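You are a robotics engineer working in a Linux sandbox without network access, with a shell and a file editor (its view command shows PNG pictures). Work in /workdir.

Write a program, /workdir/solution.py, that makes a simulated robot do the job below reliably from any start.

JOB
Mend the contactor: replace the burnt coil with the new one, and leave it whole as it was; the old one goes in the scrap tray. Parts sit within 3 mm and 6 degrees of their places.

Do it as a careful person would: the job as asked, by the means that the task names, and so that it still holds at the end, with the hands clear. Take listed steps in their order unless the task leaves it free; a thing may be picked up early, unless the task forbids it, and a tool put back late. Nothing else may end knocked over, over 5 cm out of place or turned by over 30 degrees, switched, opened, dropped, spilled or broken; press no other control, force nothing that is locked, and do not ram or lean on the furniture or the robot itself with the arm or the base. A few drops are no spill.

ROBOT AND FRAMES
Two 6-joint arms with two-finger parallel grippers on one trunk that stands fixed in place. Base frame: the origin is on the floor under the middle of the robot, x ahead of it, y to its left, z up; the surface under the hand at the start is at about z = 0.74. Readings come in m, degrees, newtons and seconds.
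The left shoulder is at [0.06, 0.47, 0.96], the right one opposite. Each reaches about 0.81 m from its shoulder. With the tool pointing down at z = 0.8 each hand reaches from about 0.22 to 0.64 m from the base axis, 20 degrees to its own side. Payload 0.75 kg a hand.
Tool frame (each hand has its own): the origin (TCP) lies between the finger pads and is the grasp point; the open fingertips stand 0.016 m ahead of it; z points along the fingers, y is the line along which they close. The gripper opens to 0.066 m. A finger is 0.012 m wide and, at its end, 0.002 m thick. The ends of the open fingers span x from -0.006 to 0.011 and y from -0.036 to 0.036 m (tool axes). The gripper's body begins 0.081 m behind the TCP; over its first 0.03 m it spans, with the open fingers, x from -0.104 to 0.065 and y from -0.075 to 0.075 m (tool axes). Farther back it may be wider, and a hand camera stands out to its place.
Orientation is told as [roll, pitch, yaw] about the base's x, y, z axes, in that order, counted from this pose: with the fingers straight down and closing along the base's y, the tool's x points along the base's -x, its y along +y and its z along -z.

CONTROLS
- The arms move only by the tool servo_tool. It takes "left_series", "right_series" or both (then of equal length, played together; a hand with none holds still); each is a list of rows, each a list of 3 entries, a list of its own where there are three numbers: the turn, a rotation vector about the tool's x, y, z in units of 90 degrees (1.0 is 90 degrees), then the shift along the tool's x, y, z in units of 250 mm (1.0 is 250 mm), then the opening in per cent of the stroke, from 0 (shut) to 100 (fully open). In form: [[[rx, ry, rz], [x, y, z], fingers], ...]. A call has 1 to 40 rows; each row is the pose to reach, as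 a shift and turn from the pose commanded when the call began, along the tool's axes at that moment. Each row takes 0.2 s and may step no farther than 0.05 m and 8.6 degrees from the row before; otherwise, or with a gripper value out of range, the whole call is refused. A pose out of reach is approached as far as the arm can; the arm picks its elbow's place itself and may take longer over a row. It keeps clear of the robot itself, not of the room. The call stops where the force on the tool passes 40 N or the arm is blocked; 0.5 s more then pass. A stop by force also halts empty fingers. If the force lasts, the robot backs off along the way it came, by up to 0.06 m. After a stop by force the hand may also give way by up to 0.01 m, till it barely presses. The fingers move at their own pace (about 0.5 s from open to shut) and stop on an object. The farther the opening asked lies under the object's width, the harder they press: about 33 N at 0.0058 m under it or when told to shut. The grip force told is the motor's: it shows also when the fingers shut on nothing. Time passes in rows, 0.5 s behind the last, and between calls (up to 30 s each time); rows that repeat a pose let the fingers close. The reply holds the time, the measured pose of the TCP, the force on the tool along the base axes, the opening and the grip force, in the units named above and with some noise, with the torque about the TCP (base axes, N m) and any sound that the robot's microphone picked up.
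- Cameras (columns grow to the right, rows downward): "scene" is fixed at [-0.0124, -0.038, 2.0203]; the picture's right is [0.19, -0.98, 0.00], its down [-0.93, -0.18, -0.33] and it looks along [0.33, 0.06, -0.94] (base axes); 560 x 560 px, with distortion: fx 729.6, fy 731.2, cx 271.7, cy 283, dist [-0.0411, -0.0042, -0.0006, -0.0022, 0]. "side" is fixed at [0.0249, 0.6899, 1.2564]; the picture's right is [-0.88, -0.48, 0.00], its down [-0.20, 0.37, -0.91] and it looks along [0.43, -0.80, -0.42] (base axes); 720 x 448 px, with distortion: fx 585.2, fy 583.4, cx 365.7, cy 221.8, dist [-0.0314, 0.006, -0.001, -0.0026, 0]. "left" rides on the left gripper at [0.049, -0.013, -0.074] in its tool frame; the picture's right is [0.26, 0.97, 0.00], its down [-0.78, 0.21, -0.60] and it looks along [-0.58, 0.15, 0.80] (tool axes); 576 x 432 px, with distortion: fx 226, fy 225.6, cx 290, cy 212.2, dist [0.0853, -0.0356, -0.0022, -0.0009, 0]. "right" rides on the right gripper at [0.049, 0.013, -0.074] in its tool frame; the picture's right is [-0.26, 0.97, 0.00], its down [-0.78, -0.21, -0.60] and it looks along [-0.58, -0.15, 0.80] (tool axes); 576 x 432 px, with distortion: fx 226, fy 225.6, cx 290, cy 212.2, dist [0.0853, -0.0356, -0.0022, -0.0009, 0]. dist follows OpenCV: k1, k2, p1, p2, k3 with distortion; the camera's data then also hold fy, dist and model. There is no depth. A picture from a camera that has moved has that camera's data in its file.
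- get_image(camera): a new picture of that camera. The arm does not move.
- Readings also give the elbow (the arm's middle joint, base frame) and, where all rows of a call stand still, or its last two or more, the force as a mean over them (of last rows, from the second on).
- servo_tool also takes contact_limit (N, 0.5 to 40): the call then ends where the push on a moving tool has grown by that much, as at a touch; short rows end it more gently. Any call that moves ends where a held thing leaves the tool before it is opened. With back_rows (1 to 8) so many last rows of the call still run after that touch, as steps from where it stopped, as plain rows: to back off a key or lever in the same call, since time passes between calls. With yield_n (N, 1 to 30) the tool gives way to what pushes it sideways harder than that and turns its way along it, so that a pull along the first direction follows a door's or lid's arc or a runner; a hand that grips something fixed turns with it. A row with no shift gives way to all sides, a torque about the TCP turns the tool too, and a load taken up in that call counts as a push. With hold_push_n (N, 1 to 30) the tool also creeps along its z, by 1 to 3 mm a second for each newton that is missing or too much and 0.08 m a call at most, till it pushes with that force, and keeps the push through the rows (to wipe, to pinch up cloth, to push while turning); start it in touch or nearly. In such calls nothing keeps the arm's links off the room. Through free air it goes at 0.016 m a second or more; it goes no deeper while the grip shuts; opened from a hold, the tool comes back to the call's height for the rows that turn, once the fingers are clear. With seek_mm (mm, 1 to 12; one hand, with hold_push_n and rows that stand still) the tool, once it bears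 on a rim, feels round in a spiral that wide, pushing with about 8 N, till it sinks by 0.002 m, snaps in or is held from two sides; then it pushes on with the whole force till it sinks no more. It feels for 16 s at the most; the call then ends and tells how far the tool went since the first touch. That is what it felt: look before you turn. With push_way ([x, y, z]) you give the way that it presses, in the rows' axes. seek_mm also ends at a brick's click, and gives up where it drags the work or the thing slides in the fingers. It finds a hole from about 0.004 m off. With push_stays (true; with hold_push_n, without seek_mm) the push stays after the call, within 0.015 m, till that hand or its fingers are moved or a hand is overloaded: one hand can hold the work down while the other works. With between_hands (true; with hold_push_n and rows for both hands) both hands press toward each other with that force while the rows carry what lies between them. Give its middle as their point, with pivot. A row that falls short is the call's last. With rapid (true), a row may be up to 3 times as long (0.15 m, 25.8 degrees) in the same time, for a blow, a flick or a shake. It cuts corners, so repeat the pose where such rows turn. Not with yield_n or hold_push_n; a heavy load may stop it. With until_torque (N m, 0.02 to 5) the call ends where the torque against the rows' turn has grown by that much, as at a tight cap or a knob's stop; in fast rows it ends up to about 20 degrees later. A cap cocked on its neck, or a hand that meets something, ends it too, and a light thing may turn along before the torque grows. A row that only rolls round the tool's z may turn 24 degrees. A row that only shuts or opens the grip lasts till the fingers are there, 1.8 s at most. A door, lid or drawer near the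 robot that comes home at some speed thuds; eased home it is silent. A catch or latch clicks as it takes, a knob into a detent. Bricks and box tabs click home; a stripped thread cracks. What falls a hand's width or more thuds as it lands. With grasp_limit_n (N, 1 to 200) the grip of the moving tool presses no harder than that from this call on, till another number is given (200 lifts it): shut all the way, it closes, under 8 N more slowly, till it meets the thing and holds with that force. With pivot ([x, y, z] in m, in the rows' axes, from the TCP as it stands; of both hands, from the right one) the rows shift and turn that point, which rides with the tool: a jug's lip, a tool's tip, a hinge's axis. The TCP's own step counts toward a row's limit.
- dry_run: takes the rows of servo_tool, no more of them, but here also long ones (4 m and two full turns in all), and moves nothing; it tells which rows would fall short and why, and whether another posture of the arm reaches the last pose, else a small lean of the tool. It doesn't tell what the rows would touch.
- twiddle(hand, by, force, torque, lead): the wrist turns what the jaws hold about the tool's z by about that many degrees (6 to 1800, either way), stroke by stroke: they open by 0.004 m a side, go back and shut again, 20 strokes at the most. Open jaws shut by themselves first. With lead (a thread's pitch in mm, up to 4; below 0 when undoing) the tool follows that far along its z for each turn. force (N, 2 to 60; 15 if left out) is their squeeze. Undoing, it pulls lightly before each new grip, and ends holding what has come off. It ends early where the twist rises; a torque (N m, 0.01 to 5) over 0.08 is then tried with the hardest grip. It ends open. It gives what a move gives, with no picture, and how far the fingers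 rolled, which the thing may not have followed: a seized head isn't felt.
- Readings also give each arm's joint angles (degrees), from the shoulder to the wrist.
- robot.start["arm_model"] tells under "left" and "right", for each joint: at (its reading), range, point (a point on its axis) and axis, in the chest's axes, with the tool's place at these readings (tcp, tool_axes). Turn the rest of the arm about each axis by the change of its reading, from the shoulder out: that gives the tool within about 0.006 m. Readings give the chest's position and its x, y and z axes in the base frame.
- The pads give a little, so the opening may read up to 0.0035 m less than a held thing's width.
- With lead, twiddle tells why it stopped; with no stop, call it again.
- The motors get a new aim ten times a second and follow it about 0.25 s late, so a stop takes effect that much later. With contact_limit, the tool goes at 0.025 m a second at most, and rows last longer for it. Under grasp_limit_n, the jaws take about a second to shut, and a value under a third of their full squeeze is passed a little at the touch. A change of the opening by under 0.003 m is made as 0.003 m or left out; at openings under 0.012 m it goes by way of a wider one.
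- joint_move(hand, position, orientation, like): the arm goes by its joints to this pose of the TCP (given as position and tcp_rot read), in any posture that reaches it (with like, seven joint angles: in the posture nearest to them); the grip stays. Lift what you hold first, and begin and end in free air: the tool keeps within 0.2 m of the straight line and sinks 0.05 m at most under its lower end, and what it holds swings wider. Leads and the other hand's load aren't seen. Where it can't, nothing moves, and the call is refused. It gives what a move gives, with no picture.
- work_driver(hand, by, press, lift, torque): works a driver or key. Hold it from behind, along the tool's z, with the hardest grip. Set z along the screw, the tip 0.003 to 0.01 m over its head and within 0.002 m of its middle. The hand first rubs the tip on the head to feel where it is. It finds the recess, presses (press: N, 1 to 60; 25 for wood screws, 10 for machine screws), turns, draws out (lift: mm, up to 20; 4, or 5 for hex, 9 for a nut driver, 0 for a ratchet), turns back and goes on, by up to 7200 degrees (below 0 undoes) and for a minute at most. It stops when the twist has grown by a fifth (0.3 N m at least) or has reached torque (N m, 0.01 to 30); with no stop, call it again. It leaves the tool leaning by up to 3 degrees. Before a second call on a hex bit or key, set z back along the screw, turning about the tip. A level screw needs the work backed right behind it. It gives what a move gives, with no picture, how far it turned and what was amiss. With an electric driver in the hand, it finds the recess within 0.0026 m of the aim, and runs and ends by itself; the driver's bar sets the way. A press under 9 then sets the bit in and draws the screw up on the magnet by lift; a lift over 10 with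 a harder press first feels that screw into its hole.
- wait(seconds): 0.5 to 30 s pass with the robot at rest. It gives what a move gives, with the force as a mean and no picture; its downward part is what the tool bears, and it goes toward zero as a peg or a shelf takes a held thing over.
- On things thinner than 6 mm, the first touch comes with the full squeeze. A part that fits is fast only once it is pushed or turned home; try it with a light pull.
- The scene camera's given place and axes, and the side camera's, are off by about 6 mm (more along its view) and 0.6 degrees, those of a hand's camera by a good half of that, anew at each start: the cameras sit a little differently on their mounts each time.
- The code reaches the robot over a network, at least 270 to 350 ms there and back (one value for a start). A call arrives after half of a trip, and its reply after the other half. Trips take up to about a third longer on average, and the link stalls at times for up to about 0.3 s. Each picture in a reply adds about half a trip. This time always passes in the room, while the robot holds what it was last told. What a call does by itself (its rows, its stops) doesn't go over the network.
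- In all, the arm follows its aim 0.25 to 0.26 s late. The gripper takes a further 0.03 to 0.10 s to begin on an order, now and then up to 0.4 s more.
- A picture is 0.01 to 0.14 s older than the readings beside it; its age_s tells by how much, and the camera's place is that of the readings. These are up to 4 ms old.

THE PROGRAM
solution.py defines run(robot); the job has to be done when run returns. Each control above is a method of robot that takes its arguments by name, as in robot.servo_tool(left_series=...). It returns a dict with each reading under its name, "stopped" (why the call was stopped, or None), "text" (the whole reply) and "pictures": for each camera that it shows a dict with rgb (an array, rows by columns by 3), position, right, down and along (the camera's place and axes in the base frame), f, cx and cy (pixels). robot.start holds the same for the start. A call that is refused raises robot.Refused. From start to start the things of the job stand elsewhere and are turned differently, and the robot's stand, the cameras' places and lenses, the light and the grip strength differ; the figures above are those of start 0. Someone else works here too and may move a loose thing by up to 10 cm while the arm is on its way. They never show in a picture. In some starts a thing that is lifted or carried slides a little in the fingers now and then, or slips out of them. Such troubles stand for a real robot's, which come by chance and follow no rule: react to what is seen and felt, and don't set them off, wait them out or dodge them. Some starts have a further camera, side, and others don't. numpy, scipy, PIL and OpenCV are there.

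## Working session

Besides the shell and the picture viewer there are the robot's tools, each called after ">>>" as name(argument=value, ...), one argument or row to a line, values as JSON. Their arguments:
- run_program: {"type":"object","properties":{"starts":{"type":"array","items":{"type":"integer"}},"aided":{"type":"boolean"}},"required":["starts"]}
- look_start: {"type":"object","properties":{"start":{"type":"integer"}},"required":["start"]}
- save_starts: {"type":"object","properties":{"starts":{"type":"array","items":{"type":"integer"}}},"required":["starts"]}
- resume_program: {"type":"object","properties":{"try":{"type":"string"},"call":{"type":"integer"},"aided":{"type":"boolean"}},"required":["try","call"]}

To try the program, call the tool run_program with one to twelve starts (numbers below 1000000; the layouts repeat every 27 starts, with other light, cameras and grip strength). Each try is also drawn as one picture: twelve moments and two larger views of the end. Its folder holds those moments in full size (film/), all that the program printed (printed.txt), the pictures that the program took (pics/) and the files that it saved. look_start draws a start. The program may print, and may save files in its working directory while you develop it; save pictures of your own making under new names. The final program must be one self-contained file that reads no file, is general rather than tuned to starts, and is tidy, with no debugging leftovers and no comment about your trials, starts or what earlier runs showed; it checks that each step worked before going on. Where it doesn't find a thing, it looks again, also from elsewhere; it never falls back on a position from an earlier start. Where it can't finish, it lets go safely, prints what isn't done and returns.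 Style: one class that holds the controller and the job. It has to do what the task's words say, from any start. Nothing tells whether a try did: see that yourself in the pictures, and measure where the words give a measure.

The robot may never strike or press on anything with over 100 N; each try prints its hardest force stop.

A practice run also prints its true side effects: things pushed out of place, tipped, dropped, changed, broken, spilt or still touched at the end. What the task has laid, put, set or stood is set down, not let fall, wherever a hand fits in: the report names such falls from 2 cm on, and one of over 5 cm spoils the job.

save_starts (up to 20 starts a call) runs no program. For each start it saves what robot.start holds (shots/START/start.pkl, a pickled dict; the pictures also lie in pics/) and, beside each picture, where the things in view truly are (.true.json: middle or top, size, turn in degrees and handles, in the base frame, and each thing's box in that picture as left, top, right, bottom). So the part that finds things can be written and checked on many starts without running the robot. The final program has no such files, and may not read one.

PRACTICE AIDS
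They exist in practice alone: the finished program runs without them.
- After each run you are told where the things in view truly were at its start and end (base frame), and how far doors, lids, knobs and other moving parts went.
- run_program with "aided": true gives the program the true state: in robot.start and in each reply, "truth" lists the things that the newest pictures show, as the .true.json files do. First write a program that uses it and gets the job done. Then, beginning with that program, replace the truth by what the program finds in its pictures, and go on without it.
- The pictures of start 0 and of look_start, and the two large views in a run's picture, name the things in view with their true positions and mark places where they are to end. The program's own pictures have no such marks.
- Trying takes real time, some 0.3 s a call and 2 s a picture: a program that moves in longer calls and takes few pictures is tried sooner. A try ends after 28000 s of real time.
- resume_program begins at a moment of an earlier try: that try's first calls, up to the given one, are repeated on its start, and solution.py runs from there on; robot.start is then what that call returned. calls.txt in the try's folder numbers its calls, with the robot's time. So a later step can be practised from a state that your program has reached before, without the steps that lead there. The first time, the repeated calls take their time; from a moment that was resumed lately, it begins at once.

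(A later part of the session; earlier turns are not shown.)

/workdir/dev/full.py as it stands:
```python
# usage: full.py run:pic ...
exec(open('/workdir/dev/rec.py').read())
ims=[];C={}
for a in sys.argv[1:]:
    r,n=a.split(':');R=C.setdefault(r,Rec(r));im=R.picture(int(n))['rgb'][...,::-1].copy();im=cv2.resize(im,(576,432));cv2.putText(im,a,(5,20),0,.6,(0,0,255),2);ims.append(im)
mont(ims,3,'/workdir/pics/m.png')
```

>>> run_program(
  starts=[70,69,54,73,74,75,76,77,78,79,80,81],
)

```text
start 70: the program ran to its end; ended at 369 s after 242 calls; force stops 0; side effects: none; picture: runs/028_start70/film.png
truly, at the start (base frame, m): new coil middle [0.314, -0.221, 0.755], turned 91.0 degrees; arc cover middle [0.4, 0.045, 0.809], turned -90.0 degrees; burnt coil middle [0.4, 0.045, 0.767], turned -90.0 degrees; scrap tray top [0.373, -0.114, 0.744], turned -84.0 degrees; scrap tray middle [0.373, -0.114, 0.755], turned -84.0 degrees; blue plug middle [0.325, -0.371, 0.746], turned -90.0 degrees; brown plug middle [0.285, -0.371, 0.746], turned -90.0 degrees; black plug middle [0.365, -0.383, 0.746], turned -90.0 degrees; green plug middle [0.245, -0.383, 0.746], turned -90.0 degrees; grey plug middle [0.205, -0.395, 0.746], turned -90.0 degrees; leaflet middle [0.672, 0.016, 0.873], turned -89.0 degrees
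truly, at the end (base frame, m): new coil middle [0.4, 0.045, 0.767], turned -89.0 degrees; arc cover middle [0.4, 0.045, 0.809], turned -90.0 degrees; burnt coil middle [0.369, -0.113, 0.759], turned -173.0 degrees; scrap tray top [0.373, -0.114, 0.744], turned -84.0 degrees; blue plug middle [0.325, -0.371, 0.746], turned -90.0 degrees; black plug middle [0.365, -0.383, 0.746], turned -90.0 degrees; brown plug middle [0.285, -0.371, 0.746], turned -90.0 degrees; green plug middle [0.245, -0.383, 0.746], turned -90.0 degrees; grey plug middle [0.205, -0.395, 0.746], turned -90.0 degrees; wiring chart middle [0.699, -0.47, 0.873], turned -90.0 degrees; scrap tray middle [0.373, -0.114, 0.755], turned -84.0 degrees
  t=360 call 238 HEARD snap STOP None F=[2.8, -2.1, 25.3] w=0.0
END t 368.9 calls 242 pics 46 cpu 44

start 69: the program ran to its end; ended at 391 s after 256 calls; force stops 0; side effects: none; picture: runs/028_start69/film.png
truly, at the start (base frame, m): new coil middle [0.357, -0.118, 0.755], turned 119.0 degrees; arc cover middle [0.45, 0.045, 0.809], turned -90.0 degrees; burnt coil middle [0.45, 0.045, 0.767], turned -90.0 degrees; scrap tray top [0.331, 0.011, 0.744], turned 87.0 degrees; scrap tray middle [0.331, 0.011, 0.755], turned 87.0 degrees; brown plug middle [0.335, -0.371, 0.746], turned -90.0 degrees; green plug middle [0.295, -0.383, 0.746], turned -90.0 degrees; blue plug middle [0.375, -0.371, 0.746], turned -90.0 degrees; grey plug middle [0.255, -0.395, 0.746], turned -90.0 degrees
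truly, at the end (base frame, m): new coil middle [0.451, 0.044, 0.767], turned -90.0 degrees; arc cover middle [0.45, 0.045, 0.809], turned -90.0 degrees; burnt coil middle [0.333, 0.007, 0.759], turned -62.0 degrees; scrap tray top [0.331, 0.011, 0.744], turned 87.0 degrees; green plug middle [0.295, -0.383, 0.746], turned -90.0 degrees; brown plug middle [0.335, -0.371, 0.746], turned -90.0 degrees; grey plug middle [0.255, -0.395, 0.746], turned -90.0 degrees; blue plug middle [0.375, -0.371, 0.746], turned -90.0 degrees; black plug middle [0.415, -0.383, 0.746], turned -90.0 degrees; wiring chart middle [0.749, -0.47, 0.873], turned -90.0 degrees
  t=382 call 252 HEARD snap STOP None F=[-6.1, 5.5, 19.4] w=0.0
END t 391.2 calls 256 pics 49 cpu 52

start 54: the program ran to its end; ended at 404 s after 264 calls; force stops 0; side effects: none; picture: runs/028_start54/film.png
truly, at the start (base frame, m): new coil middle [0.405, -0.106, 0.755], turned -133.0 degrees; arc cover middle [0.45, 0.095, 0.809], turned -90.0 degrees; burnt coil middle [0.45, 0.095, 0.767], turned -90.0 degrees; scrap tray top [0.329, 0.059, 0.744], turned 97.0 degrees; scrap tray middle [0.329, 0.059, 0.755], turned 97.0 degrees; brown plug middle [0.335, -0.321, 0.746], turned -90.0 degrees; green plug middle [0.295, -0.333, 0.746], turned -90.0 degrees; blue plug middle [0.375, -0.321, 0.746], turned -90.0 degrees; grey plug middle [0.255, -0.345, 0.746], turned -90.0 degrees; black plug middle [0.415, -0.333, 0.746], turned -90.0 degrees
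truly, at the end (base frame, m): new coil middle [0.451, 0.094, 0.767], turned -90.0 degrees; arc cover middle [0.45, 0.095, 0.809], turned -90.0 degrees; burnt coil middle [0.329, 0.06, 0.759], turned -54.0 degrees; scrap tray top [0.329, 0.059, 0.744], turned 97.0 degrees; green plug middle [0.295, -0.333, 0.746], turned -90.0 degrees; brown plug middle [0.335, -0.321, 0.746], turned -90.0 degrees; grey plug middle [0.255, -0.345, 0.746], turned -90.0 degrees; blue plug middle [0.375, -0.321, 0.746], turned -90.0 degrees; black plug middle [0.415, -0.333, 0.746], turned -90.0 degrees; wiring chart middle [0.749, -0.42, 0.873], turned -90.0 degrees
  t=395 call 260 HEARD snap STOP None F=[4.2, -1.5, 24.7] w=0.0
END t 403.6 calls 264 pics 49 cpu 56

start 73: the program ran to its end; ended at 376 s after 262 calls; force stops 0; side effects: none; picture: runs/028_start73/film.png
truly, at the start (base frame, m): new coil middle [0.475, 0.024, 0.755], turned -57.0 degrees; arc cover middle [0.35, 0.045, 0.809], turned -90.0 degrees; burnt coil middle [0.35, 0.045, 0.767], turned -90.0 degrees; scrap tray top [0.357, -0.1, 0.744], turned 73.0 degrees; scrap tray middle [0.357, -0.1, 0.755], turned 73.0 degrees; blue plug middle [0.275, -0.371, 0.746], turned -90.0 degrees; black plug middle [0.315, -0.383, 0.746], turned -90.0 degrees; brown plug middle [0.235, -0.371, 0.746], turned -90.0 degrees; green plug middle [0.195, -0.383, 0.746], turned -90.0 degrees; leaflet middle [0.661, 0.042, 0.873], turned -95.0 degrees
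truly, at the end (base frame, m): new coil middle [0.351, 0.044, 0.767], turned -90.0 degrees; arc cover middle [0.35, 0.045, 0.809], turned -90.0 degrees; burnt coil middle [0.358, -0.099, 0.759], turned -124.0 degrees; scrap tray top [0.357, -0.1, 0.744], turned 73.0 degrees; black plug middle [0.315, -0.383, 0.746], turned -90.0 degrees; blue plug middle [0.275, -0.371, 0.746], turned -90.0 degrees; brown plug middle [0.235, -0.371, 0.746], turned -90.0 degrees; green plug middle [0.195, -0.383, 0.746], turned -90.0 degrees; grey plug middle [0.155, -0.395, 0.746], turned -90.0 degrees; wiring chart middle [0.649, -0.47, 0.873], turned -90.0 degrees; scrap tray middle [0.357, -0.1, 0.755], turned 73.0 degrees
  t=367 call 258 HEARD snap STOP None F=[4.9, -10.5, 24.5] w=0.0
END t 376.3 calls 262 pics 48 cpu 46

start 74: the program ran to its end; ended at 676 s after 362 calls; force stops 0; side effects: none; picture: runs/028_start74/film.png
truly, at the start (base frame, m): new coil middle [0.286, -0.177, 0.755], turned 87.0 degrees; arc cover middle [0.45, 0.045, 0.809], turned -90.0 degrees; burnt coil middle [0.45, 0.045, 0.767], turned -90.0 degrees; scrap tray top [0.455, -0.17, 0.744], turned -90.0 degrees; scrap tray middle [0.455, -0.17, 0.755], turned -90.0 degrees; brown plug middle [0.335, -0.371, 0.746], turned -90.0 degrees; blue plug middle [0.375, -0.371, 0.746], turned -90.0 degrees; green plug middle [0.295, -0.383, 0.746], turned -90.0 degrees; black plug middle [0.415, -0.383, 0.746], turned -90.0 degrees; grey plug middle [0.255, -0.395, 0.746], turned -90.0 degrees; leaflet middle [0.714, 0.009, 0.873], turned -98.0 degrees
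truly, at the end (base frame, m): new coil middle [0.45, 0.046, 0.767], turned -90.0 degrees; arc cover middle [0.45, 0.045, 0.809], turned -90.0 degrees; burnt coil middle [0.454, -0.171, 0.759], turned -60.0 degrees; scrap tray top [0.455, -0.17, 0.744], turned -90.0 degrees; green plug middle [0.295, -0.383, 0.746], turned -90.0 degrees; brown plug middle [0.335, -0.371, 0.746], turned -90.0 degrees; blue plug middle [0.375, -0.371, 0.746], turned -90.0 degrees; grey plug middle [0.255, -0.395, 0.746], turned -90.0 degrees; black plug middle [0.415, -0.383, 0.746], turned -90.0 degrees; scrap tray middle [0.455, -0.17, 0.755], turned -90.0 degrees; wiring chart middle [0.749, -0.47, 0.873], turned -90.0 degrees
Trouble: the cover left the fingers.
Trouble: the new coil is not where it was expected.
Trouble: the new coil left the fingers.
Trouble: the carrier left the fingers.
  t=667 call 358 HEARD snap STOP None F=[-3.3, 4.7, 21.9] w=0.0
END t 676.3 calls 362 pics 69 cpu 127

start 75: the program ran to its end; ended at 642 s after 410 calls; force stops 2, the hardest at 40 N; side effects: none; picture: runs/028_start75/film.png
truly, at the start (base frame, m): new coil middle [0.34, -0.052, 0.755], turned 102.0 degrees; arc cover middle [0.45, 0.045, 0.809], turned -90.0 degrees; burnt coil middle [0.45, 0.045, 0.767], turned -90.0 degrees; scrap tray top [0.455, -0.17, 0.744], turned -90.0 degrees; scrap tray middle [0.455, -0.17, 0.755], turned -90.0 degrees; blue plug middle [0.375, -0.371, 0.746], turned -90.0 degrees; brown plug middle [0.335, -0.371, 0.746], turned -90.0 degrees; black plug middle [0.415, -0.383, 0.746], turned -90.0 degrees; green plug middle [0.295, -0.383, 0.746], turned -90.0 degrees; leaflet middle [0.652, 0.026, 0.873], turned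 -93.0 degrees; grey plug middle [0.255, -0.395, 0.746], turned -90.0 degrees
truly, at the end (base frame, m): new coil middle [0.451, 0.045, 0.767], turned -89.0 degrees; arc cover middle [0.45, 0.045, 0.809], turned -90.0 degrees; burnt coil middle [0.456, -0.168, 0.759], turned -150.0 degrees; scrap tray top [0.455, -0.17, 0.744], turned -90.0 degrees; green plug middle [0.295, -0.383, 0.746], turned -90.0 degrees; grey plug middle [0.255, -0.395, 0.746], turned -90.0 degrees; brown plug middle [0.335, -0.371, 0.746], turned -90.0 degrees; blue plug middle [0.375, -0.371, 0.746], turned -90.0 degrees; black plug middle [0.415, -0.383, 0.746], turned -90.0 degrees; scrap tray middle [0.455, -0.17, 0.755], turned -90.0 degrees
Trouble: the carrier left the fingers.
Trouble: stopped in row 12 (left hand): the force on the tool passed its limit at 40 N (th
Trouble: stopped in row 12 (left hand): the force on the tool passed its limit at 40 N (th
  t=633 call 406 HEARD snap STOP None F=[3.7, -3.3, 23.1] w=0.0
END t 642.0 calls 410 pics 73 cpu 84

start 76: the program ran to its end; ended at 556 s after 361 calls; force stops 1, the hardest at 40 N; side effects: none; picture: runs/028_start76/film.png
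truly, at the start (base frame, m): new coil middle [0.557, -0.105, 0.755], turned -175.0 degrees; arc cover middle [0.4, 0.045, 0.809], turned -90.0 degrees; burnt coil middle [0.4, 0.045, 0.767], turned -90.0 degrees; scrap tray top [0.374, -0.089, 0.744], turned -89.0 degrees; scrap tray middle [0.374, -0.089, 0.755], turned -89.0 degrees; blue plug middle [0.325, -0.371, 0.746], turned -90.0 degrees; brown plug middle [0.285, -0.371, 0.746], turned -90.0 degrees; black plug middle [0.365, -0.383, 0.746], turned -90.0 degrees; green plug middle [0.245, -0.383, 0.746], turned -90.0 degrees; grey plug middle [0.205, -0.395, 0.746], turned -90.0 degrees
truly, at the end (base frame, m): new coil middle [0.401, 0.046, 0.767], turned -90.0 degrees; arc cover middle [0.4, 0.045, 0.809], turned -90.0 degrees; burnt coil middle [0.374, -0.088, 0.759], turned 136.0 degrees; scrap tray top [0.374, -0.089, 0.744], turned -89.0 degrees; blue plug middle [0.325, -0.371, 0.746], turned -90.0 degrees; brown plug middle [0.285, -0.371, 0.746], turned -90.0 degrees; black plug middle [0.365, -0.383, 0.746], turned -90.0 degrees; green plug middle [0.245, -0.383, 0.746], turned -90.0 degrees; grey plug middle [0.205, -0.395, 0.746], turned -90.0 degrees; wiring chart middle [0.699, -0.47, 0.873], turned -90.0 degrees
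Trouble: stopped in row 12 (left hand): the force on the tool passed its limit at 40 N (th
Trouble: the armature left the fingers.
  t=547 call 357 HEARD snap STOP None F=[-6.6, 2.7, 20.1] w=0.0
END t 556.2 calls 361 pics 62 cpu 60

start 77: the program ran to its end; ended at 353 s after 241 calls; force stops 0; side effects: none; picture: runs/028_start77/film.png
truly, at the start (base frame, m): new coil middle [0.315, 0.1, 0.755], turned 16.0 degrees; arc cover middle [0.45, 0.145, 0.809], turned -90.0 degrees; burnt coil middle [0.45, 0.145, 0.767], turned -90.0 degrees; scrap tray top [0.455, -0.07, 0.744], turned -90.0 degrees; scrap tray middle [0.455, -0.07, 0.755], turned -90.0 degrees; leaflet middle [0.671, 0.192, 0.873], turned -92.0 degrees; brown plug middle [0.335, -0.271, 0.746], turned -90.0 degrees; green plug middle [0.295, -0.283, 0.746], turned -90.0 degrees; blue plug middle [0.375, -0.271, 0.746], turned -90.0 degrees; grey plug middle [0.255, -0.295, 0.746], turned -90.0 degrees; black plug middle [0.415, -0.283, 0.746], turned -90.0 degrees
truly, at the end (base frame, m): new coil middle [0.451, 0.144, 0.767], turned -90.0 degrees; arc cover middle [0.45, 0.145, 0.809], turned -90.0 degrees; burnt coil middle [0.456, -0.069, 0.759], turned -135.0 degrees; scrap tray top [0.455, -0.07, 0.744], turned -90.0 degrees; green plug middle [0.295, -0.283, 0.746], turned -90.0 degrees; grey plug middle [0.255, -0.295, 0.746], turned -90.0 degrees; black plug middle [0.415, -0.283, 0.746], turned -90.0 degrees; brown plug middle [0.335, -0.271, 0.746], turned -90.0 degrees; blue plug middle [0.375, -0.271, 0.746], turned -90.0 degrees; leaflet middle [0.671, 0.192, 0.873], turned -92.0 degrees; wiring chart middle [0.749, -0.37, 0.873], turned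 -90.0 degrees
  t=345 call 237 HEARD snap STOP None F=[-1.4, -0.2, 26.4] w=0.0
END t 353.0 calls 241 pics 45 cpu 45

start 78: the program ran to its end; ended at 444 s after 269 calls; force stops 0; side effects: none; picture: runs/028_start78/film.png
truly, at the start (base frame, m): new coil middle [0.368, 0.007, 0.755], turned -56.0 degrees; arc cover middle [0.5, 0.095, 0.809], turned -90.0 degrees; burnt coil middle [0.5, 0.095, 0.767], turned -90.0 degrees; scrap tray top [0.501, -0.059, 0.744], turned -38.0 degrees; scrap tray middle [0.501, -0.059, 0.755], turned -38.0 degrees; brown plug middle [0.385, -0.321, 0.746], turned -90.0 degrees; blue plug middle [0.425, -0.321, 0.746], turned -90.0 degrees; green plug middle [0.345, -0.333, 0.746], turned -90.0 degrees; grey plug middle [0.305, -0.345, 0.746], turned -90.0 degrees; black plug middle [0.465, -0.333, 0.746], turned -90.0 degrees
truly, at the end (base frame, m): new coil middle [0.5, 0.095, 0.767], turned -90.0 degrees; arc cover middle [0.5, 0.095, 0.809], turned -90.0 degrees; burnt coil middle [0.5, -0.059, 0.759], turned -143.0 degrees; scrap tray top [0.501, -0.059, 0.744], turned -38.0 degrees; grey plug middle [0.305, -0.345, 0.746], turned -90.0 degrees; green plug middle [0.345, -0.333, 0.746], turned -90.0 degrees; brown plug middle [0.385, -0.321, 0.746], turned -90.0 degrees; blue plug middle [0.425, -0.321, 0.746], turned -90.0 degrees; black plug middle [0.465, -0.333, 0.746], turned -90.0 degrees
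Trouble: the carrier is not where it was expected.
  t=433 call 265 HEARD snap STOP None F=[-2.2, 5.5, 22.6] w=0.0
END t 443.4 calls 269 pics 51 cpu 51

start 79: the program ran to its end; ended at 191 s after 93 calls; force stops 0; side effects: none; picture: runs/028_start79/film.png
truly, at the start (base frame, m): new coil middle [0.528, -0.039, 0.755], turned 29.0 degrees; arc cover middle [0.5, 0.145, 0.809], turned -90.0 degrees; burnt coil middle [0.5, 0.145, 0.767], turned -90.0 degrees; scrap tray top [0.356, -0.087, 0.744], turned -142.0 degrees; scrap tray middle [0.356, -0.087, 0.755], turned -142.0 degrees; brown plug middle [0.385, -0.271, 0.746], turned -90.0 degrees; green plug middle [0.345, -0.283, 0.746], turned -90.0 degrees; blue plug middle [0.425, -0.271, 0.746], turned -90.0 degrees; grey plug middle [0.305, -0.295, 0.746], turned -90.0 degrees; black plug middle [0.465, -0.283, 0.746], turned -90.0 degrees; leaflet middle [0.708, 0.123, 0.873], turned -99.0 degrees
truly, at the end (base frame, m): new coil middle [0.528, -0.039, 0.755], turned 29.0 degrees; arc cover middle [0.493, 0.145, 0.811], turned -91.0 degrees; burnt coil middle [0.5, 0.145, 0.767], turned -90.0 degrees; scrap tray top [0.356, -0.087, 0.744], turned -142.0 degrees; grey plug middle [0.305, -0.295, 0.746], turned -90.0 degrees; green plug middle [0.345, -0.283, 0.746], turned -90.0 degrees; brown plug middle [0.385, -0.271, 0.746], turned -90.0 degrees; blue plug middle [0.425, -0.271, 0.746], turned -90.0 degrees; black plug middle [0.465, -0.283, 0.746], turned -90.0 degrees; scrap tray middle [0.356, -0.087, 0.755], turned -142.0 degrees
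Trouble: the contactor is not where it was expected.
Trouble: the contactor is not where it was expected.
Trouble: the contactor is not where it was expected.
Trouble: the contactor is not where it was expected.
Trouble: the contactor is not where it was expected.
Not done: carrier to aside, armature to aside, burnt coil to tray, new coil to seat, armat
END t 190.8 calls 93 pics 20 cpu 67

start 80: the program ran to its end; ended at 419 s after 279 calls; force stops 0; side effects: none; picture: runs/028_start80/film.png
truly, at the start (base frame, m): new coil middle [0.316, -0.001, 0.755], turned -69.0 degrees; arc cover middle [0.45, 0.095, 0.809], turned -90.0 degrees; burnt coil middle [0.45, 0.095, 0.767], turned -90.0 degrees; scrap tray top [0.455, -0.12, 0.744], turned -90.0 degrees; scrap tray middle [0.455, -0.12, 0.755], turned -90.0 degrees; brown plug middle [0.335, -0.321, 0.746], turned -90.0 degrees; green plug middle [0.295, -0.333, 0.746], turned -90.0 degrees; blue plug middle [0.375, -0.321, 0.746], turned -90.0 degrees; grey plug middle [0.255, -0.345, 0.746], turned -90.0 degrees; black plug middle [0.415, -0.333, 0.746], turned -90.0 degrees
truly, at the end (base frame, m): new coil middle [0.451, 0.095, 0.767], turned -90.0 degrees; arc cover middle [0.45, 0.095, 0.809], turned -90.0 degrees; burnt coil middle [0.455, -0.12, 0.759], turned -135.0 degrees; scrap tray top [0.455, -0.12, 0.744], turned -90.0 degrees; green plug middle [0.295, -0.333, 0.746], turned -90.0 degrees; grey plug middle [0.255, -0.345, 0.746], turned -90.0 degrees; brown plug middle [0.335, -0.321, 0.746], turned -90.0 degrees; blue plug middle [0.375, -0.321, 0.746], turned -90.0 degrees; black plug middle [0.415, -0.333, 0.746], turned -90.0 degrees; scrap tray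 middle [0.455, -0.12, 0.755], turned -90.0 degrees
Trouble: the armature left the fingers.
  t=410 call 275 HEARD snap STOP None F=[1.5, -4.4, 27.5] w=0.0
END t 419.0 calls 279 pics 50 cpu 51

start 81: the program ran to its end; ended at 418 s after 267 calls; force stops 0; side effects: none; picture: runs/028_start81/film.png
truly, at the start (base frame, m): new coil middle [0.405, -0.105, 0.755], turned -133.0 degrees; arc cover middle [0.45, 0.095, 0.809], turned -90.0 degrees; burnt coil middle [0.45, 0.095, 0.767], turned -90.0 degrees; scrap tray top [0.329, 0.059, 0.744], turned 97.0 degrees; scrap tray middle [0.329, 0.059, 0.755], turned 97.0 degrees; brown plug middle [0.335, -0.321, 0.746], turned -90.0 degrees; blue plug middle [0.375, -0.321, 0.746], turned -90.0 degrees; green plug middle [0.295, -0.333, 0.746], turned -90.0 degrees; black plug middle [0.415, -0.333, 0.746], turned -90.0 degrees; grey plug middle [0.255, -0.345, 0.746], turned -90.0 degrees; leaflet middle [0.699, 0.051, 0.873], turned -98.0 degrees
truly, at the end (base frame, m): new coil middle [0.451, 0.095, 0.767], turned -90.0 degrees; arc cover middle [0.45, 0.095, 0.809], turned -90.0 degrees; burnt coil middle [0.329, 0.057, 0.759], turned -52.0 degrees; scrap tray top [0.329, 0.059, 0.744], turned 97.0 degrees; green plug middle [0.295, -0.333, 0.746], turned -90.0 degrees; grey plug middle [0.255, -0.345, 0.746], turned -90.0 degrees; brown plug middle [0.335, -0.321, 0.746], turned -90.0 degrees; blue plug middle [0.375, -0.321, 0.746], turned -90.0 degrees; black plug middle [0.415, -0.333, 0.746], turned -90.0 degrees; wiring chart middle [0.749, -0.42, 0.873], turned -90.0 degrees
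  t=408 call 263 HEARD snap STOP None F=[6.9, -1.4, 28.6] w=0.0
END t 417.4 calls 267 pics 45 cpu 50
```

```bash
cd /workdir && cut -c1-200 runs/028_start79/log.txt | head -60; python3 dev/full.py 028_start79:{1,2,3,4,5,6,7,8,9}
```

```text
   fit p0 ['base', 'cover'] s=0.71 n=428 u=1.0 d=[ 9.95 -2.2  -0.01] r=[ 0.   -0.02 -0.23]
   fit p0 ['base', 'cover'] s=0.17 n=349 u=0.8 d=[ 2.94  5.74 -0.01] r=[-0.   -0.   -2.04]
   fit p0 ['base', 'cover'] s=0.26 n=445 u=1.9 d=[16.58  7.23  0.01] r=[-0.    0.    2.37]
  t=8 p0 SEARCH base 0.71/428 [502.77 147.21] up=[0. 0. 1.]; 0.26/445 [642.02 -16.87] up=[0. 0. 1.]; 0.17/349 [224.32 338.86] up=[0. 0. 1.];
   fit p0 ['tray'] s=0.79 n=228 u=2.0 d=[ -7.77 -10.26   0.02] r=[-0.    0.    7.29]
   fit p0 ['tray'] s=0.02 n=245 u=1.0 d=[-8.54  2.41 -0.01] r=[-0.   -0.    1.33]
   fit p0 ['tray'] s=0.31 n=260 u=1.2 d=[10.42 -3.17  0.  ] r=[ 0.    0.   -0.29]
  t=8 p0 SEARCH tray 0.79/228 [356.28 -84.13] up=[0. 0. 1.]; 0.31/260 [298.13 -89.81] up=[0. 0. 1.]; 0.02/245 [ 339.38 -149.36] up=[0. 0. 1.];
   fit p0 ['new coil'] s=0.83 n=144 u=1.1 d=[ 8.91 -5.03  0.02] r=[ 0.    0.   -0.66]
   fit p0 ['new coil'] s=0.83 n=144 u=2.9 d=[-25.06  12.11  -0.02] r=[-0.    0.   -0.54]
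   fit p0 ['new coil'] s=0.28 n=143 u=2.1 d=[ 11.68 -15.73   0.02] r=[ 0.   -0.   -0.93]
  t=8 p0 SEARCH new coil 0.83/144 [529.62 -38.04] up=[0. 0. 1.]; 0.83/144 [529.83 -38.11] up=[0. 0. 1.]; 0.28/143 [556.85 -22.57] up=[0. 0. 1.];
t=8 call 3 p1 PLAN cover->aside left via=aside up=[0. 0. 1.]>[0. 0. 1.] from [502.78 149.45 822.03] lean 15 span 0.521 roll 66 to [360.01 162.24 770.03] lean 15 span 0.395 roll 67
   fit p1 ['base', 'cover', 'carrier', 'armature', 'burnt coil'] s=0.97 n=884 u=1.6 d=[-8.81  0.96 -1.25] r=[-0.83  4.31  1.64]
   fit p2 ['base', 'cover', 'carrier', 'armature', 'burnt coil'] s=0.93 n=964 u=0.9 d=[ 0.52 -1.19  1.24] r=[-0.22 -0.03 -0.08]
  t=30 descend touch=False e=[ 1.01 -0.46  2.03] F=[-11.3, 5.0, 3.2]
  t=35 grip 55.1 F=[0.8, -0.1, 6.1] skew=[ 1.05 -4.27 -1.57] off=[ 0.2  -1.81  0.46]
  t=38 call 18 HEARD pop STOP stopped in row 6 (left hand): the held thing left the tool; the commanded pose is now the measured one F=[5.4, -3.8, 2.0] w=0.0
Trouble: the cover left the fingers.
   fit p3 ['base', 'carrier', 'armature', 'burnt coil'] s=0.29 n=531 u=1.2 d=[ 4.28  4.78 -4.69] r=[-0.15 -0.08  1.18]
   fit p3 ['base', 'carrier', 'armature', 'burnt coil'] s=0.29 n=526 u=0.8 d=[ 4.45  4.93 -6.74] r=[-0.01 -1.19  1.12]
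   fit p4 ['cover'] s=0.22 n=243 u=2.5 d=[10.25 17.61 -0.  ] r=[-0.   -0.    5.26]
   fit p4 ['cover'] s=0.20 n=197 u=2.4 d=[-21.99  -1.46   0.  ] r=[ 0.   -0.    0.04]
   fit p4 ['cover'] s=0.23 n=255 u=1.9 d=[15.49 -3.27  0.02] r=[-0.   -0.    4.43]
  t=55 p4 SEARCH cover 0.20/197 [204.96 335.97] up=[0. 0. 1.]; 0.23/255 [679.02 328.73] up=[0. 0. 1.]; 0.22/243 [619.96 -24.82] up=[0. 0. 1.];
   fit p5 ['cover'] s=0.50 n=218 u=1.2 d=[  4.99 -11.04  12.51] r=[-2.57 -1.01 -0.12]
   fit p5 ['cover'] s=0.55 n=147 u=3.3 d=[ 17.45 -40.13  -6.17] r=[-3.   -1.6   1.04]
   fit p5 ['cover'] s=0.44 n=107 u=2.5 d=[34.7  60.26 -9.49] r=[0.85 0.45 6.91]
   fit p5 ['cover'] s=0.40 n=33 u=0.8 d=[10.93 11.33 -7.32] r=[0.91 0.06 1.48]
  t=59 p5 SEARCH cover 0.50/218 [643.46 239.79] up=[0. 1. 0.]; 0.44/107 [683.72  18.87] up=[0. 0. 1.];
   fit p6 ['cover'] s=0.54 n=87 u=1.5 d=[ 15.52 -11.66   9.57] r=[ 1.44 -1.03 -6.26]
   fit p6 ['cover'] s=0.68 n=102 u=2.5 d=[35.24 -9.91  6.68] r=[-1.6  -2.45  3.66]
   fit p6 ['cover'] s=0.74 n=94 u=2.5 d=[26.21  9.83 21.28] r=[ 3.17 -3.34 -5.18]
   fit p6 ['cover'] s=0.51 n=48 u=1.8 d=[-15.05  23.45 -11.81] r=[ 2.29 -0.02 -2.56]
  t=71 p6 SEARCH cover 0.74/94 [645.56 286.2 ] up=[ 0.  0. -1.]; 0.68/102 [668.09 303.45] up=[ 0.  0. -1.]; 0.54/87 [669.5  341.01] up=[ 0.  0. -1.];
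   fit p7 ['cover'] s=0.50 n=180 u=2.6 d=[30.74 -6.78  2.63] r=[ 0.82 -2.38 -5.06]
   fit p7 ['cover'] s=0.75 n=260 u=1.0 d=[6.32 7.92 2.93] r=[-0.58 -1.4   0.35]
   fit p7 ['cover'] s=0.66 n=226 u=2.2 d=[28.6   9.4   8.21] r=[ 0.24 -2.76  0.35]
   fit none ['cover']
  t=83 p7 SEARCH cover 0.75/260 [709.28 443.36] up=[1. 0. 0.]; 0.66/226 [696.75 437.36] up=[-1.  0.  0.]; 0.50/180 [674.26 328.07] up=[ 0. -1.  0.];
t=83 call 32 p8 PLAN carrier->aside left via=aside up=[0. 0. 1.]>[0. 0. 1.] from [502.78 147.87 817.16] lean 10 span 0.531 roll 61 to [360.   160.66 764.16] lean 10 span 0.407 roll 61
   fit p8 ['base', 'carrier', 'armature', 'burnt coil'] s=0.24 n=1090 u=2.8 d=[-2.01 -2.02 -1.8 ] r=[-1.43 -1.5  -0.63]
   fit p8 ['base', 'carrier', 'armature', 'burnt coil'] s=0.26 n=1077 u=1.8 d=[-2.09 -1.74 -1.98] r=[-2.18 -1.73 -0.84]
Trouble: the contactor is not where it was expected.
t=103 call 37 p9 PLAN carrier->aside left via=aside up=[0. 0. 1.]>[0. 0. 1.] from [502.78 147.87 817.16] lean 10 span 0.531 roll 62 to [360.   160.66 764.16] lean 10 span 0.407 roll 61
   fit p9 ['base', 'carrier', 'armature', 'burnt coil'] s=0.23 n=1065 u=2.4 d=[-3.13  1.28  3.94] r=[-0.02 -0.87 -0.44]
   fit p9 ['base', 'carrier', 'armature', 'burnt coil'] s=0.27 n=1033 u=1.8 d=[-1.26 -1.56 -3.83] r=[-2.14 -1.97 -0.83]
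Trouble: the contactor is not where it was expected.
t=110 call 42 p10 PLAN carrier->aside left via=aside up=[0. 0. 1.]>[0. 0. 1.] from [502.78 147.87 817.16] lean 10 span 0.531 roll 62 to [360.   160.66 764.16] lean 10 span 0.407 roll 61
   fit p10 ['base', 'carrier', 'armature', 'burnt coil'] s=0.22 n=1067 u=1.7 d=[-2.51 -1.33  3.89] r=[-0.39  0.01 -0.51]
   fit p10 ['base', 'carrier', 'armature', 'burnt coil'] s=0.26 n=1029 u=1.8 d=[-1.31 -1.27 -4.04] r=[-2.   -1.95 -0.91]
Trouble: the contactor is not where it was expected.
t=118 call 47 p11 PLAN carrier->aside left via=aside up=[0. 0. 1.]>[0. 0. 1.] from [502.78 147.87 817.16] lean 10 span 0.531 roll 62 to [360.   160.66 764.16] lean 10 span 0.407 roll 61
   fit p11 ['base', 'carrier', 'armature', 'burnt coil'] s=0.26 n=1037 u=2.9 d=[-1.87 -1.39 -2.38] r=[-1.48 -1.64 -0.77]
   fit p11 ['base', 'carrier', 'armature', 'burnt coil'] s=0.27 n=1038 u=1.7 d=[-1.91 -1.25 -2.67] r=[-1.98 -1.88 -0.86]
Trouble: the contactor is not where it was expected.
t=126 call 52 p12 PLAN carrier->aside left via=aside up=[0. 0. 1.]>[0. 0. 1.] from [502.78 147.87 817.16] lean 10 span 0.531 roll 62 to [360.   160.66 764.16] lean 10 span 0.407 roll 61
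   fit p12 ['base', 'carrier', 'armature', 'burnt coil'] s=0.24 n=1032 u=3.1 d=[-1.66 -1.14 -2.62] r=[-1.69 -1.58 -0.87]
   fit p12 ['base', 'carrier', 'armature', 'burnt coil'] s=0.24 n=1055 u=1.5 d=[-3.8   1.12  4.76] r=[-0.38 -1.23 -0.53]
Trouble: the contactor is not where it was expected.
```

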